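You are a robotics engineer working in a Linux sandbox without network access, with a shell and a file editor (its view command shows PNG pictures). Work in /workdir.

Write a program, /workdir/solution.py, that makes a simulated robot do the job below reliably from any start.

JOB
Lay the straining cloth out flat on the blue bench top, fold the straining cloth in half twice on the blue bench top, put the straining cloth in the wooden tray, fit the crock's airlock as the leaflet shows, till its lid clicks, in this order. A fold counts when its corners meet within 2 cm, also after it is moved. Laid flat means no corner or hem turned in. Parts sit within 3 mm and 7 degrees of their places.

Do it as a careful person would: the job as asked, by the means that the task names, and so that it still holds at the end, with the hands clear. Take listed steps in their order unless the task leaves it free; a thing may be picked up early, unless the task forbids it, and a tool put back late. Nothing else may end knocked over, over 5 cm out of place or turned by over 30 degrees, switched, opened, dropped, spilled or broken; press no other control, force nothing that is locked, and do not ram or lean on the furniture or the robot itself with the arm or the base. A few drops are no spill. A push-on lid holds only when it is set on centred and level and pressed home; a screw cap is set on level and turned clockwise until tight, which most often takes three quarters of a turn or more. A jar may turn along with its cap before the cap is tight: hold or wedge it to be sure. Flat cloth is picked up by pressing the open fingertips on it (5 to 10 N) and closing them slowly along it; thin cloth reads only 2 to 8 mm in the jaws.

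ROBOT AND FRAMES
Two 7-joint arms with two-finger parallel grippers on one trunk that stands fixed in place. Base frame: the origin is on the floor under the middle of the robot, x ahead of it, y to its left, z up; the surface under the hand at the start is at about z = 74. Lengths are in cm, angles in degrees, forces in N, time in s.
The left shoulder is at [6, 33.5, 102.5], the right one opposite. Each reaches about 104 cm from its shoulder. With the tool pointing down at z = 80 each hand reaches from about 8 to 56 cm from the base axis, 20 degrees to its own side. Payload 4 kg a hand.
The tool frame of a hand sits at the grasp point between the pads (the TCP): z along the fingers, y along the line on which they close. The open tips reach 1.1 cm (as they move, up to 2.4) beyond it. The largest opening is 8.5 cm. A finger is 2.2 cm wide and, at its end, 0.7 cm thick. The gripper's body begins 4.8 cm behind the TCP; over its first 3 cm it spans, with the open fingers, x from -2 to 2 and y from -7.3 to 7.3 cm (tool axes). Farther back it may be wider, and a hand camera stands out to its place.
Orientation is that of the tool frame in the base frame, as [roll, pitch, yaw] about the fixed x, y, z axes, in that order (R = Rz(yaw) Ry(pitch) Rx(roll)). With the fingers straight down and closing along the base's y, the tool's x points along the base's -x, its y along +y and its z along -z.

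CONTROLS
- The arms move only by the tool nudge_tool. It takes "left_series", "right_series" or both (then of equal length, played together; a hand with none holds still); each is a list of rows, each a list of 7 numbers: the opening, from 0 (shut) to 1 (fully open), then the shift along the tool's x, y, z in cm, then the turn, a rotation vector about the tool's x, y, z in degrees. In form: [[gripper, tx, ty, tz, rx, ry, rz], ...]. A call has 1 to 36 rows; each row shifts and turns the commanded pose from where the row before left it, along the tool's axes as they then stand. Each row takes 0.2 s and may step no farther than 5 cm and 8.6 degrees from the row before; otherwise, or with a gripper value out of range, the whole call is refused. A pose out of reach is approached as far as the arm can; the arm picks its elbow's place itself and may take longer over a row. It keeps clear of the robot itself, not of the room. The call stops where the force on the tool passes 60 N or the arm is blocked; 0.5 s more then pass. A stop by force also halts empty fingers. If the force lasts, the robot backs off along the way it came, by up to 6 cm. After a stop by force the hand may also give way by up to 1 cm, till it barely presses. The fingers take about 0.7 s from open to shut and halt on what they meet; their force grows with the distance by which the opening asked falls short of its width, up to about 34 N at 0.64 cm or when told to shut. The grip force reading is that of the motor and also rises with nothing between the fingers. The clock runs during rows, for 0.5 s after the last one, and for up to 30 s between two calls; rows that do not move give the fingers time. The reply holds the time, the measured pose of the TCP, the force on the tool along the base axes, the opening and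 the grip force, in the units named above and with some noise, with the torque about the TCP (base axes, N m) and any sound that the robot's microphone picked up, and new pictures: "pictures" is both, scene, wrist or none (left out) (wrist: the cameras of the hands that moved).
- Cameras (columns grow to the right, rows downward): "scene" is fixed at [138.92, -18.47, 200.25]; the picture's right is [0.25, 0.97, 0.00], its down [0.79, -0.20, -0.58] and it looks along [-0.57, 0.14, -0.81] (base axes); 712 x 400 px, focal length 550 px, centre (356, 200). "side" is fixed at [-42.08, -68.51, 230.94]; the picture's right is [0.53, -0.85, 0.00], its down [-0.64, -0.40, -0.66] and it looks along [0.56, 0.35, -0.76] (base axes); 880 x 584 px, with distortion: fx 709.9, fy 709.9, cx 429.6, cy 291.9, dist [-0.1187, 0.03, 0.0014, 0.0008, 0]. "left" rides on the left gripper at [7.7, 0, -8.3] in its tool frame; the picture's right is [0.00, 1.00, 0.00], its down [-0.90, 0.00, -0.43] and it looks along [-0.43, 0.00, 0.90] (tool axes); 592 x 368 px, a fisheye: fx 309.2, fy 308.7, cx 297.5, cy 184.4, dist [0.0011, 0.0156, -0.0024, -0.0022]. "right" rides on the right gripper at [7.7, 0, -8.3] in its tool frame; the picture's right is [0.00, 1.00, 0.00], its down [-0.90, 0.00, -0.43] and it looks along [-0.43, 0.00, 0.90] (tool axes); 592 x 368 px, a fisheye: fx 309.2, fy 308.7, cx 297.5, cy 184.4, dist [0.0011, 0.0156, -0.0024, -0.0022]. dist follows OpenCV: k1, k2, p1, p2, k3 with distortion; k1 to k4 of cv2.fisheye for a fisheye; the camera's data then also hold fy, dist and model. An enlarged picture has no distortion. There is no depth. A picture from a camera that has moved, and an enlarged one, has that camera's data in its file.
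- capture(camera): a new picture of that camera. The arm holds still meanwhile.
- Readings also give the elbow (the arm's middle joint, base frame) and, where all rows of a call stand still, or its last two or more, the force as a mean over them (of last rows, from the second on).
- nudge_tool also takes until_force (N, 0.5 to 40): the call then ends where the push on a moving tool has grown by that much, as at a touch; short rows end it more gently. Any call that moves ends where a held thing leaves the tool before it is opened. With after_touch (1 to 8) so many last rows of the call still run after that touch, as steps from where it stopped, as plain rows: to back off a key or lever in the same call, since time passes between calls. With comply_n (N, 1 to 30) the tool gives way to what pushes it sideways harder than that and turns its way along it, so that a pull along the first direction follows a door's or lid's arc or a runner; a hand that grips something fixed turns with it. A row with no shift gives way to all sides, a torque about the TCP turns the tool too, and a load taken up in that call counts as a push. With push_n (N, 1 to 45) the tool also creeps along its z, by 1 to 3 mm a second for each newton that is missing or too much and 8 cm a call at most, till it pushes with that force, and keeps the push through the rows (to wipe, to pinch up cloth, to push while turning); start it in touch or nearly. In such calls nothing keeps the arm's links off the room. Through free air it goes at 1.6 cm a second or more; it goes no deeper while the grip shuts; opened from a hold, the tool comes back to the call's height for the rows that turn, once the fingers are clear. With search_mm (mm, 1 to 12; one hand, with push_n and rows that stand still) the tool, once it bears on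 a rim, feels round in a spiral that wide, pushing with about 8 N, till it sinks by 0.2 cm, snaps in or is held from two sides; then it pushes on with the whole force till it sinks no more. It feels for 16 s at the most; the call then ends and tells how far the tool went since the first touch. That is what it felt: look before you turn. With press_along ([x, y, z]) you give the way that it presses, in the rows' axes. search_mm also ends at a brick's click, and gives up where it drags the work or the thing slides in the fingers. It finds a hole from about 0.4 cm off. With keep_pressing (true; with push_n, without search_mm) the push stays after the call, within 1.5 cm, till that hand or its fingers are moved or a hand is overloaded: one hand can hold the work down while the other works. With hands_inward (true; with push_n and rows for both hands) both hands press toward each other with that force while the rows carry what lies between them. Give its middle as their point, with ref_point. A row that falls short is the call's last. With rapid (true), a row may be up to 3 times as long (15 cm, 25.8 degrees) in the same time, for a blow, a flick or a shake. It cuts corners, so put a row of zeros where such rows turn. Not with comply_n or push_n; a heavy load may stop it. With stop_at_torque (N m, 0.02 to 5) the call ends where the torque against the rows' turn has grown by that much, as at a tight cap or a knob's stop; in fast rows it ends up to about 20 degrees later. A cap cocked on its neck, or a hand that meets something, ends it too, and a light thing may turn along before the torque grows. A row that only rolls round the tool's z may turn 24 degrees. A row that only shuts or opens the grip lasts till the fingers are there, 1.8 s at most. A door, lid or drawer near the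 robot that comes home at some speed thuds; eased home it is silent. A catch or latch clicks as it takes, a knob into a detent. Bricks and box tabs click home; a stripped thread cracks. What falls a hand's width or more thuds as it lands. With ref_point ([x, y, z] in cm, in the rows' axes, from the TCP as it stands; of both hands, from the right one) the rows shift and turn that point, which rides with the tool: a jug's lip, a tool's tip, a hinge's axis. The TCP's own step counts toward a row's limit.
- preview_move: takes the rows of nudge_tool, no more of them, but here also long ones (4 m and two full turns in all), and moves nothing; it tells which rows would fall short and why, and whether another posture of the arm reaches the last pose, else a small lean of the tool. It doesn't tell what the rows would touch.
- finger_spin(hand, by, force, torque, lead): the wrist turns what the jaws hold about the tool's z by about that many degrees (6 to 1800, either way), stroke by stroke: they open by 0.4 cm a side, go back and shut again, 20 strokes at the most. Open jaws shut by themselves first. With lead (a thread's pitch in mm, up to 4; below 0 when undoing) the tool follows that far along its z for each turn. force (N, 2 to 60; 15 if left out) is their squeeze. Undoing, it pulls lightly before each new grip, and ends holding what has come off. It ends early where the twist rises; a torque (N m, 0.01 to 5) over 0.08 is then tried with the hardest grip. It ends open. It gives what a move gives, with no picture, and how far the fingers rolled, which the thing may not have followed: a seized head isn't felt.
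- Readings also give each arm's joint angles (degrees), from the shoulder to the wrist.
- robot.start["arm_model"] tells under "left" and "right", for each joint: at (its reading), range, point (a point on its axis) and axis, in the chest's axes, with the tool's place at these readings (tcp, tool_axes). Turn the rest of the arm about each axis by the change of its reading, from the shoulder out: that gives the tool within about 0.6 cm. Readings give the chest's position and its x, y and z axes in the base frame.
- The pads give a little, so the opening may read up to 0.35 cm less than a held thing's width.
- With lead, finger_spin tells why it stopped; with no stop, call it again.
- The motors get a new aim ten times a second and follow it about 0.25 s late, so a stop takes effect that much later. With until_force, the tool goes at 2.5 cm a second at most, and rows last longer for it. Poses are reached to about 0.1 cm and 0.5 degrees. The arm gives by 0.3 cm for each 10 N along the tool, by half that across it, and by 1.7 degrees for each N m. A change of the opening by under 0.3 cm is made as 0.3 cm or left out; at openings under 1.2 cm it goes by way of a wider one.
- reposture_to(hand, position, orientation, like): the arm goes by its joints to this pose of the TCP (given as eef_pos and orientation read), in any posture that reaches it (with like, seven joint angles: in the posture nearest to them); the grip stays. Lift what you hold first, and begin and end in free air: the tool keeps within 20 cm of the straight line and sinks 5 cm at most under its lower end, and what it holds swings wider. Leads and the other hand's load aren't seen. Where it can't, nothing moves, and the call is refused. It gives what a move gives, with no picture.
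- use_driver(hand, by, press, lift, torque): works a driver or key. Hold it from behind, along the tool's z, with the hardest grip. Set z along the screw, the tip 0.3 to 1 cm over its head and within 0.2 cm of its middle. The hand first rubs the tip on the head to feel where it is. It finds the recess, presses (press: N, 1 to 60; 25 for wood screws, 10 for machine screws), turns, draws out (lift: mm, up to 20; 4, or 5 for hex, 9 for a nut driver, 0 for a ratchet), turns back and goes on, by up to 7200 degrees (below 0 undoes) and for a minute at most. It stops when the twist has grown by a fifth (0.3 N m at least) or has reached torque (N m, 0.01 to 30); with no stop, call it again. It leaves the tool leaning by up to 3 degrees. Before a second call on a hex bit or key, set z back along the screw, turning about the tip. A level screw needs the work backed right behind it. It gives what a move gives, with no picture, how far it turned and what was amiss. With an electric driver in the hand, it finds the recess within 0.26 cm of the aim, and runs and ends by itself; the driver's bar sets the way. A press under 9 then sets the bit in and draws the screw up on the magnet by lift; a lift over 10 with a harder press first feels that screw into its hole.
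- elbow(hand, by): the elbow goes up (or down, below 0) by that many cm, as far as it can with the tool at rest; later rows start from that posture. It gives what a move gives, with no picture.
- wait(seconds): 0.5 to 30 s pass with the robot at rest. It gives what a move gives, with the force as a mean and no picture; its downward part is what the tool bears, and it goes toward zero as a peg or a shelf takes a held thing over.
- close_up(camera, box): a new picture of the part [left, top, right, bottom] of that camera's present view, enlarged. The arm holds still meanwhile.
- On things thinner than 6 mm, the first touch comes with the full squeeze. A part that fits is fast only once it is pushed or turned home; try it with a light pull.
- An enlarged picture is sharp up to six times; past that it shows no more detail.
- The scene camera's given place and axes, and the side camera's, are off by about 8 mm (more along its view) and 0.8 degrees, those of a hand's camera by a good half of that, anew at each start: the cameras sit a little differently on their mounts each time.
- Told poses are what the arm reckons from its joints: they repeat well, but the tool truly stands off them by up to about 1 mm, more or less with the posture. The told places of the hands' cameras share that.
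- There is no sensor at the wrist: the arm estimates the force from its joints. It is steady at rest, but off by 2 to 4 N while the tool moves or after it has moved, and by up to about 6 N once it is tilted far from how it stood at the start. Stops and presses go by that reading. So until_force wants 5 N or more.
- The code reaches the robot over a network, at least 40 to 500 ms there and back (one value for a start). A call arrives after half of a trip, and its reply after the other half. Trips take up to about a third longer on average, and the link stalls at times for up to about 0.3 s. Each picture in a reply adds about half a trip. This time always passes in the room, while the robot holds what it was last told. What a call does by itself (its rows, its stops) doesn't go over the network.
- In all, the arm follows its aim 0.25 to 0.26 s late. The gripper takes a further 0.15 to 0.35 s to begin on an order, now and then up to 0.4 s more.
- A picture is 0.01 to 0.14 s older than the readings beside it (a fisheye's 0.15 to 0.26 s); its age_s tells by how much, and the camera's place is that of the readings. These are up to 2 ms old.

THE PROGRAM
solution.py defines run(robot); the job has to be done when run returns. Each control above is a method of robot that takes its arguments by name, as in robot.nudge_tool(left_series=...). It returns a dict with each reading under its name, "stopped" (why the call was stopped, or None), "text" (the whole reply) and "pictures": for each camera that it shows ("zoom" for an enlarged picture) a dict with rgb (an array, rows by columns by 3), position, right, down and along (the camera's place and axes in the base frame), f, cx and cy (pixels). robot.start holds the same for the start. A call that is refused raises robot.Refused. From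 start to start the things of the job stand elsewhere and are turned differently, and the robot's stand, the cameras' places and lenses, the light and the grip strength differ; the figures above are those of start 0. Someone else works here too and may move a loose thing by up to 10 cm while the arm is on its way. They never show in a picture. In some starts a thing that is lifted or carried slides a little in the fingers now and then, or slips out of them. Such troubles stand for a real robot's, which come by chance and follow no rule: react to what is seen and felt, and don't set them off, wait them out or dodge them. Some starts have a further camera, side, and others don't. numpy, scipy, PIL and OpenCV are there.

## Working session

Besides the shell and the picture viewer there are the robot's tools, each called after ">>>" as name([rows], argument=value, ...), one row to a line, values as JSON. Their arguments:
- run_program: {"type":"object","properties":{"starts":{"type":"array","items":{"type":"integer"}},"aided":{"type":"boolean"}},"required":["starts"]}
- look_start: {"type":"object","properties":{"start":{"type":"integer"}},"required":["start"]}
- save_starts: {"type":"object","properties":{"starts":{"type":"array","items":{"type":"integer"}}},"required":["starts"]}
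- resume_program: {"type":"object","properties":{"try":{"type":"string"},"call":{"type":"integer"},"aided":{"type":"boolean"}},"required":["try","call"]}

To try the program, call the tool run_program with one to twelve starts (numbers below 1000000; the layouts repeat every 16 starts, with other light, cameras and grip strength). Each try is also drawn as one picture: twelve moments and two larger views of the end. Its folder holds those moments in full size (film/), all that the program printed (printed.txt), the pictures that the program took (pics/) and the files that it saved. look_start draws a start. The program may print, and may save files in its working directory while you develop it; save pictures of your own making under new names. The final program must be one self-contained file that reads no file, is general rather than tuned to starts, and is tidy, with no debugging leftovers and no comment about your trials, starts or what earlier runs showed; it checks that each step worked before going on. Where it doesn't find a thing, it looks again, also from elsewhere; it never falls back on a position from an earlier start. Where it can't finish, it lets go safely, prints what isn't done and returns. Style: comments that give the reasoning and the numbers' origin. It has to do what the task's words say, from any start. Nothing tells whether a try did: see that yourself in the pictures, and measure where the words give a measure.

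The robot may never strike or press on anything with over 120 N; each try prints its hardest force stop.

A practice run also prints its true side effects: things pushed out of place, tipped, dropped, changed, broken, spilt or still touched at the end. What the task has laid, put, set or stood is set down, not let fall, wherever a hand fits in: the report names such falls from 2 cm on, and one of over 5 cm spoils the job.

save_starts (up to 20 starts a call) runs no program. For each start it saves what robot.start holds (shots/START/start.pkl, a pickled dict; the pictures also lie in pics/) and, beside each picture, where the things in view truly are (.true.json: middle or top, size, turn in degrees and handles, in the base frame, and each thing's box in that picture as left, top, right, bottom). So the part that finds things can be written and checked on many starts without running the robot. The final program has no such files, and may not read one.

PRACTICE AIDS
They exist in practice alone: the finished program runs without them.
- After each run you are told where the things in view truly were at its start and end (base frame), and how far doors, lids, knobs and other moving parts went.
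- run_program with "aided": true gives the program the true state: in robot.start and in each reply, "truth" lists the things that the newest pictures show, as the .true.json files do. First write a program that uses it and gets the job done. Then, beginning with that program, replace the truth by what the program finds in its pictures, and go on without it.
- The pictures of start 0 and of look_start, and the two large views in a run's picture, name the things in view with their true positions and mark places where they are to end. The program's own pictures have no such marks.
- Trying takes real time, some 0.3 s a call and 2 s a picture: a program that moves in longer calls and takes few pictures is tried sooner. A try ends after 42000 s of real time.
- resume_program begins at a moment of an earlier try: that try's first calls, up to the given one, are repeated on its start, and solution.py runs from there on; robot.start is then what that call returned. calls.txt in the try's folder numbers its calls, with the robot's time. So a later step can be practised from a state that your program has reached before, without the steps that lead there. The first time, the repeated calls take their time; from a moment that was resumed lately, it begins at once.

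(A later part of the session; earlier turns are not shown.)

```bash
cd /workdir; cat dv.py ed.py t6.py lg.sh cm.py mock2.py; ls runs
```

```text
import pickle,glob,sys,os,numpy as np,cv2
sys.path.insert(0,'/workdir')
from mont import mont
for _f in sorted(glob.glob('/workdir/src/*.py')): exec(compile(open(_f).read(),_f,'exec'))
def pose_of(d,gap=8.52):
    r=np.array(d['right']);dn=np.array(d['down']);al=np.array(d['along'])
    A=np.c_[[0,1,0],[-0.903,0,-0.43],[-0.43,0,0.903]]
    R=np.c_[r,dn,al]@np.linalg.inv(A); u,_,vt=np.linalg.svd(R); R=u@vt
    return Way(np.array(d['position'])-R@CAMERA,R,gap)
def truth(rep):
    return {t['name'] + ('_top' if 'top' in t else ''): t for t in rep.get('truth',[])}
_C={}
def old(run,s):
    R=pickle.load(open('/workdir/runs/%s_start%d/rec.pkl'%(run,s),'rb')); D=dict(R); T={}
    for t,r in R[:10 if run=='012' else 2][::-1]: T.update(truth(r))
    f='/tmp/err_%s_%d.pkl'%(run,s)
    if os.path.exists(f): E=pickle.load(open(f,'rb'))
    else:
        E={}
        for h in HANDS:
            ds=[r['pictures'][h] for t,r in R if t.endswith(h) and h in r['pictures']]
            E[h]=mount_error(dict(ds[0],rgb=np.mean([d['rgb'] for d in ds],0)),pose_of(ds[0]))
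        pickle.dump(E,open(f,'wb'))
    return R,T,E
S012=[0,1,2,3,4,5,7,8,9,11,13,14]; S011=[0,1,2,3,4,5,6,7,8,10,11,14]
def show(im): return np.ascontiguousarray(im[::-1,::-1,::-1])
def rec(run,s,n): return pickle.load(open('/workdir/runs/%s_start%d/rec%03d.pkl'%(run,s,n),'rb'))
def recs(run,s,key=''):
    out=[pickle.load(open(f,'rb')) for f in sorted(glob.glob('/workdir/runs/%s_start%d/rec*.pkl'%(run,s)))]
    return [r for r in out if key in r['where']]
def pose_in(r,h):
    p,o,g=r['pose'][h]; return Way(np.array(p),Rot.from_euler('xyz',o,degrees=True).as_matrix(),g)
def errs(run,s):
    f='/tmp/err_%s_%d.pkl'%(run,s)
    if not os.path.exists(f):
        R=recs(run,s,'whole<survey'); E={}
        for h in HANDS:
            ds=[r for r in R if h in r['pictures']]
            E[h]=mount_error(dict(ds[-1]['pictures'][h],rgb=np.mean([d['pictures'][h]['rgb'] for d in ds],0)),pose_in(ds[-1],h))
        pickle.dump(E,open(f,'wb'))
    return pickle.load(open(f,'rb'))
def pic_of(run,s,r,h=None):
    k=next(iter(r['pictures'])); h=h or (k if k in HANDS else min(HANDS,key=lambda h:distance(r['pose'][h][0],r['pictures'][k]['position'])))
    return Picture(r['pictures'][k],pose_in(r,h),errs(run,s)[h])
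LAY=pickle.load(open('/tmp/layouts.pkl','rb'))
def bench_of(s):
    tb=LAY[s%16]['blue bench top_top']['top']; return Bench(tb[0]-34.8,tb[1]-62.8,tb[1]+62.8)
def sub(f,a,b):
    f='/workdir/src/'+f if '/' not in f else f
    s=open(f).read(); assert s.count(a)==1,(f,a,s.count(a)); open(f,'w').write(s.replace(a,b))
def between(f,a,b,new):
    f='/workdir/src/'+f if '/' not in f else f
    s=open(f).read(); assert s.count(a)==1,(f,a,s.count(a)); i=s.index(a); j=s.index(b,i+1) if b else len(s); open(f,'w').write(s[:i]+new+s[j:])
from dv import *
import re,ast
np.set_printoptions(precision=1,suppress=True,linewidth=200)
class S(Site):
    def __init__(s): pass
def look(run,s,r):
    log=open('runs/%s_start%d/log.txt'%(run,s)).read(); m=re.search(r'Bench\(edge=(?:np.float64\()?([\d.]+)',log)
    site=S(); b=bench_of(s); site.bench=b._replace(edge=float(m.group(1))); site.things={}; site.tray=Tray(np.array([b.edge+55,b.right+12.8]),0,np.array([26.5,26.5]))
    pic=pic_of(run,s,r,'right'); t=r['truth'].get('straining cloth'); y=np.mean(t['own_corners'],0)[1]; edge=site.bench.edge
    cloth=site.cloth_in(pic,y)
    covered = cloth.plan.points[cloth.mask & (cloth.plan.points[..., 0] < edge + 2), 1]
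    free = [line for line in y + np.arange(-26, 26, 0.5) if not (abs(covered - line) < 1.5).any()]
    seen = edge_near(pic, edge, free, 1.2) if len(free) > 8 else None
    if seen is not None: pic.position[0]+=edge-seen
    return site.cloth_in(pic,y,TOP+(0.1 if cloth.open>0.45 else 0.6)),t,seen and edge-seen,site
def draw(cloth,o,tag):
    P=cloth.plan; im=P.rgb.copy(); px=lambda p: tuple(((p - P.origin) * P.density).astype(int)[::-1].tolist())
    for p in cloth.rim[::3]: cv2.circle(im, px(p), 2, (0, 0, 0), -1)
    for k in range(4 if o else 0): cv2.line(im, px(o.corners[k]), px(o.corners[k - 1]), (0, 255, 0), 2)
    return cv2.putText(cv2.resize(show(im),(240,240),interpolation=cv2.INTER_AREA),tag,(2,12),0,0.45,(0,0,255),1)
if __name__=='__main__':
    ims=[]
    for s,n in [(1,-1),(2,-1),(3,80),(3,-1),(4,85),(4,92),(4,99),(4,106),(7,61),(7,-1),(8,-1),(8,54),(8,69),(6,67),(10,33),(10,64),(10,78),(10,94),(10,158),(11,-1),(2,75),(3,73),(5,33),(6,122),(3,19)]:
        r=recs('015',s,'see_cloth')[-1] if n<0 else rec('015',s,n); c,t,d,site=look('015',s,r); o=c.outline(WHOLE) if c.open>0.5 else None
        T=np.array(t['own_corners'])
        print(s,r['n'],'open %.2f/%.2f'%(c.open,t['lies_open']),'edge %.1f corr'%site.bench.edge,d and round(d,2),o and (o.gaps,sides_of(o)-np.tile(o.size[::-1],2),[ (T[distance(T[:,:2],k).argmin()]-np.r_[k,74]).round(1).tolist() for k in o.corners]))
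        ims.append(draw(c,o,'%d:%d'%(s,r['n'])))
    cv2.imwrite('v/a.png',np.vstack([np.hstack(ims[k:k+5]) for k in range(0,25,5)]))
#!/bin/bash
# usage: lg.sh RUN START  -> non-move lines + brief moves
grep -v -E '^  #[0-9]+ (capture|close_up)' runs/$1_start$2/log.txt | awk '/^  #/{ if ($0 ~ /stopped|REFUSED|short/) print substr($0,1,60) " ... " substr($0, index($0,"stopped"), 160); else {w=$3; split(w,a,"<"); k=a[1] "<" a[2]; if (k!=last) printf "%s %s %s\n", $1,$2,w; last=k}; next} {print substr($0,1,230)}'
import sys,glob,cv2,numpy as np
# cm.py run starts... : one row of cloth looks per start
run=sys.argv[1]; rows=[]; W=int(sys.argv[2]); n=1200//W
for s in sys.argv[3:]:
    fs=sorted(glob.glob('runs/%s_start%s/c*.jpg'%(run,s))); ims=[]
    for f in fs:
        im=cv2.resize(cv2.imread(f),(W,W),interpolation=cv2.INTER_AREA); cv2.putText(im,'%s:%s'%(s,f[-7:-4]),(2,12),0,0.45,(0,0,255),1); ims.append(im)
    while len(ims)%n: ims.append(np.zeros((W,W,3),np.uint8))
    rows+=[np.hstack(ims[k:k+n]) for k in range(0,len(ims),n)]
cv2.imwrite('v/cm.png',np.vstack(rows))
import sys,pickle,json,types,collections
from dv import *
import kin,t4,builtins
import dv; G=dv.__dict__
G["peek"]=G["note"]=lambda *a:None
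NAMES={'crock':'cider crock','ring':'green neck ring','lid':'red airlock lid','block':'drilled block','bung':'rubber bung','cup':'airlock cup','float':'yellow float'}
LIM=np.array([175,126,175,145,175,117,175])
def where():
    f=sys._getframe(2); n=[]
    while f and f.f_code.co_name!='run':
        if f.f_code.co_name not in('play','go','aim','<lambda>','g'): n.append(f.f_code.co_name)
        f=f.f_back
    return n[0] if n else 'run'
class Mock:
    class Refused(Exception): pass
    def __init__(s,i):
        s.T=pickle.load(open('/tmp/layouts.pkl','rb'))[i]; s.start=pickle.load(open('shots/%d/start.pkl'%i,'rb')); s.st=dict(s.start,stopped=None,text='snap'); s.bad=collections.defaultdict(float); s.times=collections.defaultdict(float)
        s.q={h:np.array(s.start[h+'_joint angles']) for h in HANDS}; tb=s.T['blue bench top_top']['top']; s.bench=Bench(tb[0]-34.8,tb[1]-62.8,tb[1]+62.8)
        s.things={n:np.array(s.T[m]['centre'][:2]) for n,m in NAMES.items()}; s.solid=0.3; s.site=None; s.name=None; s.lane=0; s.lanes=[]
    def flag(s,k,v):
        if v>0: s.bad[k]=max(s.bad[k],round(float(v),1))
    def nudge_tool(s,**k):
        json.dumps(k); w=where(); hs=[h for h in HANDS if h+'_series' in k]; n=len(k[hs[0]+'_series']); assert 0<n<=36
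        if w=='insert' and 'until_force' in k: pass
        cur={h:Way(np.array(s.st[h+'_eef_pos']),Rot.from_euler('xyz',s.st[h+'_orientation'],degrees=True).as_matrix(),s.st[h+'_finger_gap']) for h in HANDS}
        s.st['stopped']=None
        if w=='pinch_pass' and 'until_force' in k: n=max(1,n-3); s.st['stopped']='touch'
        for j in range(n):
            for h in hs:
                r=k[h+'_series'][j]; assert 0<=r[0]<=1 and np.linalg.norm(r[1:4])<=5 and np.linalg.norm(r[4:])<=8.6,r
                c=cur[h]; cur[h]=c=Way(c.p+c.R@r[1:4],c.R@Rot.from_rotvec(r[4:],degrees=True).as_matrix(),r[0]*8.5)
                q0=s.q[h]; s.q[h]=t4.ik(h,q0,c.p,c.R); e=distance(kin.fk(h,s.q[h])[0],c.p)*3
                s.flag((w,h,'ik'),e-1); s.flag((w,h,'jump'),abs(s.q[h]-q0).max()-45)
                for a in range(7): s.flag((w,h,'j%d'%(a+1)),abs(s.q[h][a])-LIM[a])
                if s.site and s.site.tray and w not in('insert','seat_home','push'):
                    s.flag((w,h,'things'),0.7-clearance(c,posts_of({a:b for a,b in s.site.things.items() if a!=s.name})))
                    if w!='move_tray': s.flag((w,h,'tray'),0.2-clearance(c,tray_posts(s.site.tray)))
                    if os.environ.get('T') and w!='move_tray' and clearance(c,tray_posts(s.site.tray))<0.2:
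                        C,r=hand_balls(c); Pp=np.array(tray_posts(s.site.tray)); d=np.hypot(np.maximum(0,distance(C[:,None,:2],Pp[None,:,:2])-1.2),np.maximum(0,C[:,None,2]-TRAY_TOP))-r[:,None]; b=d.min(1).argmin()
                        builtins.print(w,h,'ball',b,(C[b]-np.r_[s.site.tray.centre,TRAY_TOP]).round(1),r[b],d.min().round(1))
                C,r=hand_balls(c); C,r=C[[3,4,8,9]+list(range(10,18))],r[[3,4,8,9]+list(range(10,18))]
                dx,dz=s.bench.edge-C[:,0],C[:,2]-TOP
                s.flag((w,h,'bench'),0.1-(np.where((dx>0)&(dz>0),np.hypot(dx,dz),np.maximum(dx,dz))-r).min())
                P=kin.fk(h,s.q[h])[2]; s.flag((w,h,'wall'),P[3:,1].max()+3-s.bench.left)
                s.flag((w,h,'trunk'),16-np.hypot(*P[5,:2]))
            s.flag((w,'hands'),2-hands_apart(cur['left'],cur['right']))
        for h in hs:
            s.st[h+'_eef_pos']=list(cur[h].p); s.st[h+'_orientation']=list(Rot.from_matrix(cur[h].R).as_euler('xyz',degrees=True)); s.st[h+'_joint angles']=list(s.q[h])
            solid={'move_tray':0.75}.get(w,0.3) if s.name is None else width_of(PARTS[s.name])
            s.st[h+'_finger_gap']=max(solid,cur[h].gap); s.st[h+'_gripper_force']=22
        if os.environ.get('V'): builtins.print('%-16s'%w,*['%s %s p%s ey%.0f'%(h[0],s.q[h].round().astype(int).tolist(),cur[h].p.round().astype(int).tolist(),kin.fk(h,s.q[h])[2][3,1]) for h in hs])
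        dt=n*0.2+0.75; s.st['time']+=dt; s.times[w]+=dt; assert s.st['time']<900,s.out[:5]; return dict(s.st)
    def reposture_to(s,hand,position,orientation,like):
        s.flag(('reposture',hand,str(s.q[hand].round())),1); s.q[hand]=kin.ik(hand,like,np.array(position),downward(),40)[0]
        s.st[hand+'_eef_pos']=position; s.st[hand+'_orientation']=orientation; s.st[hand+'_joint angles']=list(s.q[hand]); return dict(s.st)
    def elbow(s,hand,by):
        s.q[hand]=t4.elbow_up(hand,s.q[hand]); s.st[hand+'_joint angles']=list(s.q[hand]); s.st['time']+=2; s.times['elbow']+=2; return dict(s.st)
    def capture(s,camera): s.st['time']+=0.6; return s.start
    def close_up(s,camera,box): s.st['time']+=0.6; return {'pictures':{'zoom':s.start['pictures'][camera]}}
class FakeCloth:
    def __init__(s,centre,size,angle=0,open=1,gaps=(0,0,0,0)):
        s.centre=np.array(centre,float); s.size=np.array(size,float); s.angle=angle; s.open=open; s.gaps=np.array(gaps,float); s.mask=np.zeros((2,2),bool); s.points=np.zeros((2,2,2)); s.plan=s
        s.corners=s.centre+spun(np.array([(-1,1),(-1,-1),(1,-1),(1,1)])*s.size/2,angle)
        s.rim=np.concatenate([np.linspace(s.corners[k-1],s.corners[k],100) for k in range(4)])
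    def at(s,m,p): return (abs(spun(p-s.centre,-s.angle))<s.size/2).all(-1)*1.0
    def outline(s,sizes):
        c=s.corners.copy(); tips=np.array([p+unit(s.centre-p)*g for p,g in zip(c,s.gaps)]); return Outline(c,s.angle,s.size,tips,s.gaps,0)
    def hem_ends(s): return [(s.centre+(3,8),np.array([0,1.])),(s.centre+(-2,-8),np.array([0,-1.]))]
def trial(i,deep):
    M=Mock(i); b=M.bench; e=b.edge; t=M.T['wooden tray_top']; tray=Tray(np.array(t['top'][:2]),wrap(t['yaw'],90),np.array([26.5,26.5]))
    heap=FakeCloth(M.T['straining cloth']['centre'][:2],(17,19),0,0.24)
    G['find_bench']=lambda p:b; G['find_tray']=lambda p,_:M.site.tray if M.site else tray; G['edge_near']=lambda *a:e
    G['find_things']=lambda p,b,known=(),skip=():{a:c for a,c in M.things.items() if a not in skip}
    Eyes.calibrate=lambda s,h:s.plain[h][1:]
    Site.cloth_in=lambda s,*a:(setattr(M,'site',s),M.cloth)[1]; M.cloth=heap
    D,W=(LENGTH,WIDTH) if deep else (WIDTH,LENGTH)
    def seq(lane):
        yield FakeCloth((e+22,lane),(D,W),10,0.6,(9,2,4,12))
        yield FakeCloth((e+22,lane),(W,D),-5,0.7,(2,9,12,4))
        yield FakeCloth((e+22,lane),(D,W),-5,0.8,(3,3,9,9))
        yield FakeCloth((e+22,lane),(D,W),4,0.9,(1,1,3,3))
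        yield FakeCloth((e+40.4-D/2,lane),(D,W))
    def hook(name,after,before=None):
        f=getattr(ClothWork,name+'0',getattr(ClothWork,name)); setattr(ClothWork,name+'0',f)
        def g(s,*a,**k):
            r=f(s,*a,**k); after(s,r,*a); return r
        g.__name__=name; setattr(ClothWork,name,g)
    def chosen(s,r,*a):
        M.lanes.append(round(s.lane-b.left+62.8)); M.lane=s.lane
        if not hasattr(M,'seq'): M.seq=seq(s.lane)
    def nxt(s,r,*a): M.cloth=next(M.seq)
    def slid(s,r,spots,pivot,target,turn):
        c=M.cloth; size,ang=c.size,c.angle+turn
        if abs(ang)>45: size,ang=size[::-1],wrap(ang,90)
        M.cloth=FakeCloth(target+spun(c.centre-pivot,turn),size,ang,c.open,c.gaps)
    def let(s,r,*a):
        if sys._getframe(2).f_code.co_name=='fold':
            c=M.cloth; M.cloth=FakeCloth(c.centre+spun((c.size[0]/4,0),c.angle),c.size*(0.5,1),c.angle)
    hook('choose_lane',chosen); hook('pinch_pass',nxt); hook('face_pass',nxt); hook('slide',slid); hook('let_go_of_faces',let)
    ClothWork.check_in_tray=lambda *a:None
    def locate(s,guess,edges,reach,rise=0,axis=UP,**k):
        s.eyes.enlarged('left',guess,4); return Circle(guess,axis,0.2 if guess[2]<82 and abs(M.axes[M.name][2])<0.5 else 0.9)
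    Airlock.locate=locate
    rng=np.random.default_rng(i); M.axes={n:UP for n in PARTS}
    if M.T['airlock cup']['tilt']>45: M.axes['cup']=np.r_[heading(-6) if i==2 else unit(M.things['float']-M.things['cup']),0]
    if os.environ.get('FALL'):
        for n in ('bung','cup','float','lid'): M.axes[n]=np.r_[heading(rng.uniform(0,360)),0]
    G['lying']=lambda plan,name:(np.r_[M.things[name],plan.z],M.axes[name]*(1 if name in('cup','bung') else rng.choice([-1,1])))
    G['upside_down']=lambda p,c,name:M.axes[name][2]<-0.5
    t0=getattr(Airlock,'t0',Airlock.shift_part); Airlock.t0=t0
    def g(s,name,middle,axis,R0,xy,R1):
        r=t0(s,name,middle,axis,R0,xy,R1); M.axes[name]=R1@R0.T@M.axes[name]; M.things[name]=xy; return r
    Airlock.shift_part=g
    l0=getattr(Airlock,'l0',Airlock.lying_cup_grip); Airlock.l0=l0
    def g(s,*a):
        r=l0(s,*a); M.out.append(('cup cost',round(r[0],1))); return r
    Airlock.lying_cup_grip=g
    f0=getattr(Airlock,'f0',Airlock.fit); Airlock.f0=f0
    def fit(s,name): M.name=name; f0(s,name)
    Airlock.fit=fit
    G['print']=lambda *a,**k:M.out.append(a); M.out=[]
    if os.environ.get('NOCLOTH'): G['put_cloth_away']=lambda *a:None
    run(M)
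    import builtins
    builtins.print(i,'edge %.1f yb %.0f lane %.0f t %.0f'%(e,b.left-62.8,M.lane-b.left+62.8,M.st['time']),M.lanes[-5:],[o for o in M.out if o[0] not in('lane','sunk','MISSES','SIDES')][:3],'\n    ',' '.join('%s=%s'%('.'.join(k),v) for k,v in M.bad.items()),flush=True)
    return M
if __name__=='__main__':
    from multiprocessing import Pool
    def one(a): 
        M=trial(*a); return dict(M.times)
    with Pool(os.cpu_count()) as p: r=p.map(one,[(i,int(sys.argv[1])) for i in (map(int,sys.argv[2:]) if sys.argv[2:] else range(15))])
    print({k:round(v) for k,v in r[0].items()})
002_start0
003_start2
004_start0
004_start12
004_start14
004_start3
004_start7
004_start9
005_start10
005_start12
005_start2
005_start8
006_start0
006_start1
006_start12
006_start14
006_start2
006_start3
006_start4
006_start5
006_start6
006_start7
006_start8
006_start9
007_start9
008_start10
009_start2
010_start12
011_start0
011_start1
011_start10
011_start11
011_start14
011_start2
011_start3
011_start4
011_start5
011_start6
011_start7
011_start8
012_start0
012_start1
012_start11
012_start13
012_start14
012_start2
012_start3
012_start4
012_start5
012_start7
012_start8
012_start9
013_start3
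014_start3
015_start0
015_start1
015_start10
015_start11
015_start14
015_start2
015_start3
015_start4
015_start5
015_start6
015_start7
015_start8
016_start16
016_start17
016_start18
016_start20
016_start21
016_start22
016_start23
016_start25
016_start27
016_start28
016_start29
016_start31
```

```bash
cd /workdir; python3 cm.py 016 150 16 17 18 23 25; cp v/cm.png v/cm1.png; python3 cm.py 016 150 22 27 28 29 31; for s in 16 17 18 22 23 25 27 28 29 31; do echo == $s; grep -E '^(SEEN|SIDES|MISSES|Laying|Starting|The fing|CLOTH|END|Stopped|Done)' runs/016_start$s/log.txt | cut -c1-110; done
```

```text
== 16
SEEN open 0.22 None 
SIDES [('hem', 1.7)]
SEEN open 0.43 None 
SIDES [('hem', 2.1)]
SEEN open 0.68 angle -8.0 size [39.  34.4] gaps [0.2 6.  9.  6. ] sides [-0.3  0.   0.  -0.6] spill 1.9 corner
SIDES [('near', 9.1), ('right', 12.9), ('left', 5.9), ('far', 11.6)]
SEEN open 0.74 angle -9.5 size [34.4 39. ] gaps [5.6 0.1 5.5 6.6] sides [ 0.2  0.2  0.  -2.7] spill 0.2 corner
SIDES [('near', 8.5), ('right', 5.3), ('left', 11.3), ('far', 9.7)]
SEEN open 0.65 angle 9.0 size [39.  34.4] gaps [ 0.1 10.3  8.3  4.5] sides [-0.2  0.  -1.7  0.2] spill 0.3 cor
SIDES [('near', 13.2), ('right', 19.9), ('left', 5.0), ('far', 10.4)]
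SEEN open 0.67 angle -6.0 size [34.4 39. ] gaps [7.7 0.1 6.1 9.5] sides [0.2 0.  0.  0. ] spill 0.3 corners [[
SIDES [('near', 10.4), ('right', 8.6), ('left', 17.8), ('far', 11.5)]
SEEN open 0.58 angle 8.0 size [39.  34.4] gaps [ 0.8 10.6 10.8  5.6] sides [-0.8 -0.   0.   0. ] spill 0.6 cor
SIDES [('near', 14.0), ('right', 24.3), ('left', 9.1), ('far', 12.1)]
SEEN open 0.77 angle -4.0 size [34.4 39. ] gaps [5.9 0.3 5.2 5.5] sides [-0.1 -0.1 -0.   0. ] spill 0.3 corner
SIDES [('near', 8.7), ('right', 11.2), ('left', 16.7), ('far', 8.9)]
SEEN open 0.86 angle 3.0 size [34.4 39. ] gaps [0.5 0.1 5.2 4.8] sides [-0.2 -0.5  0.  -0.1] spill 0.7 corners
SEEN open 0.83 angle -1.0 size [34.4 39. ] gaps [0.7 0.5 5.6 5.9] sides [-0.1  0.   0.   0.6] spill 0.5 corner
SEEN open 1.01 angle 0.0 size [34.4 39. ] gaps [0.2 0.2 0.2 0.3] sides [-0.1 -0.1  0.5  0.4] spill 0.4 corners
SEEN open 1.00 angle 0.5 size [34.4 39. ] gaps [0.7 0.2 0.2 0.3] sides [ 0.2 -0.6  0.5  0.3] spill 0.4 corners
SEEN open 0.51 angle 0.5 size [17.2 39. ] gaps [0.1 0.  0.3 0. ] sides [ 1.  -0.5  0.7 -0.2] spill 1.2 corners
MISSES [0.73 0.22 0.12 0.11]
SEEN open 0.50 angle 2.5 size [39.  17.2] gaps [0.1 0.1 0.1 0.4] sides [-0.5  1.  -0.2  0.6] spill 1.0 corners
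SEEN open 0.50 angle 2.0 size [39.  17.2] gaps [0.3 0.1 0.1 0.4] sides [-0.7  1.  -0.2  0.1] spill 1.2 corners
Starting over with the cloth: a move was stopped: stopped in row 16 (left hand): the arm was blocked; the comm
CLOTH FAILED Traceback (most recent call last):
CLOTH END 623.3 {'fit the cup', 'fit the float', 'fold it twice', 'fit the bung', 'lay the cloth flat', 'put i
END 721.3
== 17
SEEN open 0.31 None 
SIDES [('hem', 1.3)]
SEEN open 0.77 angle 13.0 size [39.  34.4] gaps [3.8 0.1 6.7 6.9] sides [ 0.1 -0.7  0.   0. ] spill 2.9 corner
SIDES [('near', 6.8), ('right', 5.9), ('left', 9.6), ('far', 10.4)]
SEEN open 0.51 angle 7.5 size [34.4 39. ] gaps [ 0.3 15.8 13.   9.1] sides [-0.   0.  -0.   0.1] spill 0.1 cor
SIDES [('near', 18.8), ('right', 27.7), ('left', 7.2), ('far', 14.5)]
SEEN open 0.51 angle -21.0 size [39.  34.4] gaps [14.5  1.   5.8 12.9] sides [-0.7  0.   0.   0. ] spill 0.3 c
SIDES [('near', 18.1), ('right', 9.1), ('left', 26.3), ('far', 13.1)]
SEEN open 0.57 angle -1.5 size [34.4 39. ] gaps [ 0.5  9.7 12.3  7.4] sides [0.6 0.  0.  0.3] spill 0.4 corner
SIDES [('near', 13.1), ('right', 24.1), ('left', 9.6), ('far', 13.4)]
SEEN open 0.66 angle -10.5 size [39.  34.4] gaps [8.8 0.3 3.6 9.3] sides [-0.2  0.2 -1.8 -0. ] spill 0.4 corne
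SIDES [('near', 12.0), ('right', 10.5), ('left', 21.9), ('far', 10.2)]
SEEN open 0.64 angle -2.0 size [39.  34.4] gaps [ 4.8  0.2  7.2 11.3] sides [ 0.3 -0.1 -0.  -0. ] spill 1.1 co
SEEN open 0.21 None 
SIDES [('hem', 5.5)]
SEEN open 0.16 None 
SIDES [('hem', 4.8)]
SEEN open 0.31 None 
SIDES [('hem', 3.7)]
SEEN open 0.41 None 
SIDES [('hem', 2.8)]
SEEN open 0.49 angle 8.5 size [39.  34.4] gaps [ 0.9 12.8 12.4 10.7] sides [0.8 0.  0.  0. ] spill 0.3 corners
SIDES [('near', 16.4), ('right', 21.2), ('left', 8.6), ('far', 15.3)]
SEEN open 0.68 angle -3.0 size [34.4 39. ] gaps [ 7.1  0.4  3.9 10.7] sides [0.1 0.1 0.  0. ] spill 0.2 corner
SIDES [('near', 10.3), ('right', 4.7), ('left', 14.9), ('far', 10.9)]
SEEN open 0.71 angle 13.5 size [39.  34.4] gaps [0.4 8.9 8.6 5.5] sides [0.1 0.  0.  0.5] spill 0.4 corners [[
SIDES [('near', 12.1), ('right', 18.3), ('left', 5.4), ('far', 10.5)]
SEEN open 0.75 angle -3.5 size [34.4 39. ] gaps [0.7 1.4 5.2 8.7] sides [-0.1 -0.3  0.  -1.8] spill 0.3 corner
SEEN open 0.78 angle -1.0 size [34.4 39. ] gaps [0.2 1.4 5.9 7.3] sides [-1.3  0.   0.   0.5] spill 0.5 corner
CLOTH FAILED Traceback (most recent call last):
CLOTH END 637.4 {'lay the cloth flat', 'fit the bung', 'fit the cup', 'put it in the tray', 'fit the lid', 'fi
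END 720.8
== 18
SEEN open 0.29 None 
SIDES [('hem', 1.9)]
SEEN open 0.79 angle 8.0 size [39.  34.4] gaps [0.4 3.9 8.7 2.8] sides [0.3 0.  0.  0.1] spill 0.8 corners [[4
SIDES [('near', 7.2), ('right', 10.8), ('left', 4.3), ('far', 9.6)]
SEEN open 0.86 angle -6.0 size [34.4 39. ] gaps [0.1 0.1 3.7 5.9] sides [ 0.1 -0.4  0.  -0.3] spill 0.5 corner
SEEN open 0.84 angle -0.5 size [34.4 39. ] gaps [0.7 0.  5.4 6.5] sides [-0.4 -0.  -0.   0. ] spill 0.5 corner
SEEN open 1.01 angle 0.0 size [34.4 39. ] gaps [0.2 0.2 0.  0. ] sides [-0.4 -0.   0.4  0. ] spill 0.4 corners
SEEN open 1.00 angle 0.0 size [34.4 39. ] gaps [0.3 0.4 0.1 0.1] sides [-0.5 -0.1  0.6  0.3] spill 0.3 corners
SEEN open 0.52 angle 0.0 size [17.2 39. ] gaps [0.  0.  0.5 0.1] sides [ 1.   0.   1.1 -0.2] spill 0.9 corners
MISSES [1.48 1.04 0.51 0.64]
SEEN open 0.49 angle 2.0 size [39.  17.2] gaps [0.1 0.1 0.1 0.9] sides [-0.5  0.8  0.3  0.8] spill 1.0 corners
SEEN open 0.50 angle 2.5 size [39.  17.2] gaps [0.  0.2 0.  0.8] sides [-0.2  0.1  0.3  1.3] spill 1.0 corners
SEEN open 0.27 angle -11.5 size [19.5 17.2] gaps [0.4 0.3 0.2 0.8] sides [-0.2  1.5 -0.3  1.3] spill 1.7 corne
MISSES [ 0.06  3.29 -0.55  2.86]
Starting over with the cloth: the corners of the fold do not meet
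Starting over with the cloth: the tray is not to be seen
Starting over with the cloth: the tray is not to be seen
CLOTH FAILED Traceback (most recent call last):
CLOTH END 395.4 {'fit the float', 'fit the ring', 'fit the bung', 'fit the lid', 'put it in the tray', 'fold i
Stopped: the bung could not be fitted. Not done: fold it twice, put it in the tray, fit the bung, fit the cup,
END 592.4
== 22
SEEN open 0.28 None 
SIDES [('hem', 1.7)]
SEEN open 0.47 angle 24.0 size [39.  34.4] gaps [ 0.1 18.3 15.4  4.7] sides [-0.1  0.   0.   0. ] spill 1.1 co
SIDES [('near', 21.3), ('right', 28.4), ('left', 4.9), ('far', 13.9)]
SEEN open 0.77 angle 4.0 size [34.4 39. ] gaps [0.2 0.2 8.1 6.9] sides [-0.7 -0.5 -0.  -0.8] spill 0.4 corners
SEEN open 0.77 angle -0.5 size [34.4 39. ] gaps [0.1 0.2 8.7 5.9] sides [-0.9  0.  -0.  -0.7] spill 0.9 corner
SEEN open 0.77 angle -0.5 size [34.4 39. ] gaps [0.5 0.2 8.8 6.5] sides [-0.8  0.  -0.   0. ] spill 0.9 corner
SEEN open 1.00 angle -1.5 size [34.4 39. ] gaps [0.1 0.  0.1 0.3] sides [-0.5 -0.1 -0.2 -0.4] spill 0.2 corner
SEEN open 0.99 angle 0.0 size [34.4 39. ] gaps [0.1 0.1 0.  0.2] sides [-0.5 -0.4  0.1 -0.5] spill 0.2 corners
SEEN open 0.51 angle 0.5 size [17.2 39. ] gaps [0.1 0.1 0.  0.1] sides [ 0.8 -0.2  0.3 -0.3] spill 0.4 corners
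MISSES [1.29 0.71 0.2  0.76]
SEEN open 0.50 angle 0.5 size [39.  17.2] gaps [0.1 0.2 0.1 0.3] sides [-0.2  0.7 -0.2  0.4] spill 0.6 corners
SEEN open 0.50 angle 1.5 size [39.  17.2] gaps [0.1 0.1 0.1 0.2] sides [-0.5  0.1 -0.1  0.4] spill 0.4 corners
SEEN open 0.25 angle -7.0 size [19.5 17.2] gaps [0.3 0.1 0.2 0.4] sides [-0.2 -0.4 -0.2  0.4] spill 0.3 corner
MISSES [ 0.31 -0.51 -0.14  1.39]
SEEN open 0.25 angle -2.0 size [19.5 17.2] gaps [0.1 0.2 0.2 0.5] sides [-0.4  0.  -0.2  0.5] spill 0.4 corner
SEEN open 0.23 angle -3.0 size [19.5 17.2] gaps [0.2 0.2 0.3 0.1] sides [-0.4 -1.  -0.4 -2.1] spill 0.3 corner
CLOTH END 504.4 {'fit the ring', 'fit the bung', 'fit the lid', 'fit the cup', 'fit the float'} {'name': 'stra
Done.
END 657.7
== 23
Starting over with the cloth: the tray is not to be seen
Starting over with the cloth: the tray is not to be seen
Starting over with the cloth: the tray is not to be seen
CLOTH FAILED Traceback (most recent call last):
CLOTH END 74.1 {'lay the cloth flat', 'fit the lid', 'fit the ring', 'fit the float', 'fold it twice', 'fit th
Done.
END 319.4
== 25
SEEN open 0.24 None 
SIDES [('hem', 1.9)]
SEEN open 0.62 angle -25.0 size [39.  34.4] gaps [ 0.5  4.5 11.9 11.8] sides [ 0.   0.   0.  -0.8] spill 1.0 c
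SIDES [('near', 7.9), ('right', 12.9), ('left', 9.3), ('far', 15.8)]
SEEN open 0.64 angle 2.0 size [39.  34.4] gaps [ 0.1  8.3 10.   5.9] sides [ 0.1 -0.   0.   0.1] spill 0.3 cor
SIDES [('near', 14.4), ('right', 15.7), ('left', 5.6), ('far', 11.8)]
SEEN open 0.72 angle -2.5 size [34.4 39. ] gaps [5.9 0.2 6.5 7.7] sides [ 0.1 -0.1  0.   0. ] spill 0.2 corner
SIDES [('near', 8.8), ('right', 5.9), ('left', 12.1), ('far', 10.8)]
SEEN open 0.59 angle 5.0 size [39.  34.4] gaps [ 0.3 11.4  9.8  4.8] sides [-0.6 -0.   0.   0. ] spill 0.4 cor
SIDES [('near', 14.5), ('right', 21.6), ('left', 5.2), ('far', 11.2)]
SEEN open 0.67 angle -3.5 size [34.4 39. ] gaps [8.3 0.2 4.5 7.5] sides [-0.1 -0.4  0.  -0. ] spill 0.6 corner
SIDES [('near', 11.2), ('right', 8.0), ('left', 17.4), ('far', 9.8)]
SEEN open 0.67 angle 3.5 size [39.  34.4] gaps [0.5 7.6 8.7 4. ] sides [-0.2  0.   0.   0. ] spill 0.6 corners
SIDES [('near', 11.2), ('right', 20.5), ('left', 8.2), ('far', 10.3)]
SEEN open 0.77 angle 4.5 size [34.4 39. ] gaps [3.2 0.4 5.  5.9] sides [ 0.2 -0.8  0.  -1.7] spill 0.5 corners
SIDES [('near', 6.4), ('right', 5.5), ('left', 8.9), ('far', 9.5)]
SEEN open 0.73 angle 8.5 size [39.  34.4] gaps [0.1 3.6 9.1 3.3] sides [ 0.1 -2.  -2.1  0. ] spill 0.3 corners
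SIDES [('near', 6.6), ('right', 13.7), ('left', 4.3), ('far', 10.1)]
SEEN open 0.75 angle -1.5 size [34.4 39. ] gaps [9.5 0.5 3.9 6.3] sides [-0.4  0.1  0.   0. ] spill 1.5 corner
SIDES [('near', 13.0), ('right', 7.9), ('left', 18.2), ('far', 8.7)]
SEEN open 0.78 angle 11.5 size [39.  34.4] gaps [0.2 0.1 7.9 7.4] sides [-0.4 -0.4  0.  -1.7] spill 0.5 corner
SEEN open 0.80 angle 1.5 size [39.  34.4] gaps [1.9 0.1 8.4 6.3] sides [-1.2 -1.1  0.   0. ] spill 0.6 corners
SEEN open 0.80 angle -1.5 size [39.  34.4] gaps [1.5 1.3 8.2 6.6] sides [-1.1  0.   0.   0. ] spill 0.6 corner
SEEN open 1.02 angle 0.0 size [39.  34.4] gaps [0.  1.4 0.3 0.6] sides [ 0.1 -0.5  0.3  0.6] spill 0.5 corners
SEEN open 1.00 angle -1.0 size [39.  34.4] gaps [0.6 0.3 0.3 0.5] sides [-0.4  0.3  0.2  0.8] spill 0.4 corner
SEEN open 1.02 angle 0.5 size [39.  34.4] gaps [0.3 0.2 0.  0.1] sides [ 0.2  0.  -0.3  0.1] spill 0.7 corners
SEEN open 1.00 angle 0.5 size [39.  34.4] gaps [0.7 0.4 0.1 0.1] sides [ 0.2 -0.6 -0.2  0.2] spill 0.4 corners
CLOTH FAILED Traceback (most recent call last):
CLOTH END 660.4 {'fit the lid', 'fit the bung', 'put it in the tray', 'fit the cup', 'fit the float', 'fit the
END 720.5
== 27
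SEEN open 0.27 None 
SIDES [('hem', 1.9)]
SEEN open 0.69 angle 8.5 size [39.  34.4] gaps [ 5.5  0.2  7.8 11.2] sides [ 0.1 -0.2  0.   0. ] spill 4.8 cor
SIDES [('near', 8.6), ('right', 6.7), ('left', 13.6), ('far', 13.3)]
SEEN open 0.59 angle 17.0 size [34.4 39. ] gaps [ 0.4  4.8 15.1  8.9] sides [0.1 0.  0.  0.3] spill 0.2 corner
SIDES [('near', 8.3), ('right', 29.2), ('left', 7.3), ('far', 15.8)]
SEEN open 0.53 angle -14.5 size [39.  34.4] gaps [15.4  0.2  4.4 12.6] sides [-0.2  0.2  0.   0. ] spill 0.2 c
SIDES [('near', 18.4), ('right', 7.8), ('left', 27.2), ('far', 12.4)]
SEEN open 0.69 angle 5.5 size [34.4 39. ] gaps [0.3 9.7 6.9 5.1] sides [ 0.1  0.   0.  -0. ] spill 0.2 corners
SIDES [('near', 12.8), ('right', 21.6), ('left', 8.3), ('far', 9.7)]
SEEN open 0.73 angle -7.0 size [39.  34.4] gaps [6.8 0.  4.  7.9] sides [-0.2 -0.   0.   0. ] spill 0.2 corner
SIDES [('near', 9.8), ('right', 4.4), ('left', 13.6), ('far', 10.0)]
SEEN open 0.74 angle 9.5 size [34.4 39. ] gaps [0.4 7.2 7.3 4.6] sides [0.  0.  0.  0.2] spill 0.3 corners [[4
SIDES [('near', 10.3), ('right', 19.2), ('left', 5.1), ('far', 9.7)]
SEEN open 0.76 angle -13.5 size [39.  34.4] gaps [0.2 0.3 4.2 9.3] sides [ 0.  -0.  -0.  -1.9] spill 0.3 corne
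SEEN open 0.75 angle 2.0 size [39.  34.4] gaps [0.7 0.3 3.8 9.6] sides [ 0.1  0.6 -2.2 -1. ] spill 0.4 corners
Laying the cloth flat: a move was stopped: stopped in row 6 (left hand): the arm was blocked (upper arm on som
SEEN open 0.47 angle -2.5 size [39.  34.4] gaps [ 1.9  1.1 17.1 18.1] sides [ 0.   0.   0.  -0.5] spill 0.9 co
SIDES [('near', 5.6), ('right', 12.3), ('left', 13.5), ('far', 21.5)]
SEEN open 0.76 angle -3.0 size [39.  34.4] gaps [0.1 0.  9.4 9.7] sides [-0.7 -0.6  0.  -0.3] spill 0.3 corner
SEEN open 0.75 angle 1.5 size [39.  34.4] gaps [0.1 0.  9.8 9.9] sides [-0.9  0.3  0.   0. ] spill 0.4 corners
Laying the cloth flat: a move was stopped: stopped in row 6 (left hand): the arm was blocked (forearm on somet
SEEN open 0.54 angle -5.5 size [39.  34.4] gaps [ 0.7  0.6 16.6 17.8] sides [-1.4  1.   0.  -0.1] spill 0.8 co
SIDES [('near', 7.1), ('right', 11.6), ('left', 12.1), ('far', 21.2)]
SEEN open 0.76 angle 6.0 size [39.  34.4] gaps [0.  0.  9.5 5.8] sides [-0.2 -0.4 -1.7 -0.6] spill 0.3 corners
SEEN open 0.73 angle 1.0 size [39.  34.4] gaps [ 0.2  0.1 10.6  7.6] sides [-0.2  0.1  0.  -0.8] spill 0.3 cor
Laying the cloth flat: a move was stopped: stopped in row 6 (left hand): the arm was blocked (forearm on somet
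SEEN open 0.50 angle -3.5 size [39.  34.4] gaps [ 2.7  0.6 18.6 18.1] sides [-0.4  0.   0.  -0. ] spill 0.3 co
CLOTH FAILED Traceback (most recent call last):
CLOTH END 618.8 {'put it in the tray', 'fold it twice', 'fit the ring', 'fit the cup', 'fit the lid', 'fit the
END 721.4
== 28
Starting over with the cloth: the tray is not to be seen
Starting over with the cloth: the tray is not to be seen
Starting over with the cloth: the tray is not to be seen
CLOTH FAILED Traceback (most recent call last):
CLOTH END 82.1 {'lay the cloth flat', 'fold it twice', 'fit the float', 'fit the ring', 'fit the lid', 'fit th
Done.
END 251.4
== 29
SEEN open 0.26 None 
SIDES [('hem', 1.9)]
SEEN open 0.57 angle 25.5 size [39.  34.4] gaps [ 0.1 10.  18.5  7.2] sides [-0.  0.  0.  0.] spill 3.2 corner
SIDES [('near', 12.4), ('right', 22.0), ('left', 5.6), ('far', 16.7)]
SEEN open 0.74 angle -0.5 size [34.4 39. ] gaps [3.  0.1 5.7 8.3] sides [ 0.2 -0.4 -0.  -1.6] spill 0.4 corner
SIDES [('near', 5.8), ('right', 6.2), ('left', 9.5), ('far', 11.4)]
SEEN open 0.77 angle 2.5 size [34.4 39. ] gaps [3.2 0.2 5.4 7.4] sides [ 0.2 -0.4  0.  -0. ] spill 0.3 corners
SIDES [('near', 6.2), ('right', 6.3), ('left', 9.2), ('far', 10.8)]
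SEEN open 0.69 angle -8.0 size [34.4 39. ] gaps [7.4 0.5 4.9 8. ] sides [ 0.  -0.4  0.   0. ] spill 0.2 corner
SIDES [('near', 13.6), ('right', 6.3), ('left', 13.7), ('far', 11.0)]
Laying the cloth flat: a move was stopped: out of reach
SEEN open 0.70 angle -8.0 size [34.4 39. ] gaps [7.4 0.5 4.8 7.9] sides [ 0.1 -0.4 -0.   0. ] spill 0.3 corner
SIDES [('near', 13.7), ('right', 9.3), ('left', 13.7), ('far', 10.9)]
Laying the cloth flat: a move was stopped: out of reach
SEEN open 0.69 angle -8.0 size [34.4 39. ] gaps [7.3 0.5 4.8 8. ] sides [ 0.1 -0.4  0.   0. ] spill 0.3 corner
SIDES [('near', 13.6), ('right', 12.2), ('left', 13.8), ('far', 11.0)]
SEEN open 0.76 angle -6.5 size [34.4 39. ] gaps [0.4 0.5 4.8 9.4] sides [ 0.  -0.4  0.  -1.6] spill 0.3 corner
SEEN open 0.78 angle -1.0 size [34.4 39. ] gaps [0.6 0.7 5.1 8.1] sides [-1.   0.3  0.   0. ] spill 0.8 corner
SEEN open 1.01 angle 1.5 size [34.4 39. ] gaps [0.6 0.5 0.3 0.2] sides [0.4 0.1 0.2 0.1] spill 0.5 corners [[3
SEEN open 1.00 angle 0.5 size [34.4 39. ] gaps [0.9 0.4 0.3 0.2] sides [ 0.2 -0.1  0.2  0.3] spill 0.3 corners
SEEN open 0.51 angle 0.5 size [17.2 39. ] gaps [0.1 0.  0.6 0. ] sides [ 0.6 -0.1  0.9 -0.2] spill 0.7 corners
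MISSES [0.33 0.7  0.69 0.57]
SEEN open 0.51 angle -0.5 size [39.  17.2] gaps [0.  0.1 0.  0.7] sides [-0.   0.7  0.1  0.9] spill 1.1 corner
SEEN open 0.51 angle 0.0 size [39.  17.2] gaps [0.  0.4 0.1 0.7] sides [-0.1  0.4  0.1  0.8] spill 0.8 corners
SEEN open 0.27 angle 2.0 size [19.5 17.2] gaps [0.4 0.6 2.9 0.6] sides [-0.5  1.4  2.2  0.7] spill 1.7 corners
MISSES [-0.41  3.17  2.14  1.53]
Starting over with the cloth: the corners of the fold do not meet
SEEN open 0.27 None 
SIDES [('hem', 3.8)]
SEEN open 0.22 None 
SIDES []
SEEN open 0.23 None 
SIDES []
CLOTH FAILED Traceback (most recent call last):
CLOTH END 650.8 {'fold it twice', 'lay the cloth flat', 'put it in the tray', 'fit the bung', 'fit the float',
END 721.5
== 31
SEEN open 0.30 None 
SIDES [('hem', 4.0)]
SEEN open 0.70 angle 3.0 size [39.  34.4] gaps [5.8 0.2 7.3 7.9] sides [ 0.1 -0.   0.  -1.8] spill 1.4 corners
SIDES [('near', 8.8), ('right', 6.2), ('left', 12.2), ('far', 11.4)]
SEEN open 0.64 angle 15.0 size [34.4 39. ] gaps [ 0.4  6.6 12.4  3.2] sides [-0.1  0.   0.   0.4] spill 0.3 co
SIDES [('near', 9.9), ('right', 25.1), ('left', 4.5), ('far', 12.5)]
SEEN open 0.85 angle -10.5 size [39.  34.4] gaps [0.6 0.1 2.9 7.4] sides [ 0.2 -0.2 -0.  -0.8] spill 0.1 corne
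SEEN open 0.86 angle 0.5 size [39.  34.4] gaps [0.8 0.1 0.4 7.5] sides [-0.3  0.  -1.1  0.1] spill 0.6 corners
SEEN open 1.01 angle -2.5 size [39.  34.4] gaps [0.1 0.1 0.  0.2] sides [ 0.2 -0.  -0.2  0.4] spill 0.4 corner
SEEN open 1.01 angle 0.0 size [39.  34.4] gaps [0.3 0.1 0.  0.2] sides [ 0.  -0.2 -0.1  0.5] spill 0.3 corners
SEEN open 0.51 angle -1.5 size [19.5 34.4] gaps [0.  0.1 0.3 0.5] sides [ 0.2  0.3  0.3 -0.1] spill 0.9 corner
MISSES [0.14 1.62 0.45 0.33]
SEEN open 0.49 angle 2.5 size [34.4 19.5] gaps [0.3 0.3 0.1 0.7] sides [-0.2  0.   0.6 -0.4] spill 0.9 corners
SEEN open 0.50 angle 3.0 size [34.4 19.5] gaps [0.5 0.2 0.1 0.6] sides [-0.4  0.1  0.6  0.2] spill 1.0 corners
SEEN open 0.26 angle -9.0 size [17.2 19.5] gaps [0.5 0.2 0.2 1.1] sides [-0.2 -0.   0.6  0.5] spill 0.6 corner
MISSES [ 0.14  0.93 -0.03  2.26]
Starting over with the cloth: the corners of the fold do not meet
Starting over with the cloth: the tray is not to be seen
Starting over with the cloth: the tray is not to be seen
CLOTH FAILED Traceback (most recent call last):
CLOTH END 410.8 {'fit the cup', 'put it in the tray', 'fold it twice', 'fit the ring', 'fit the lid', 'fit the
Done.
END 587.0
```

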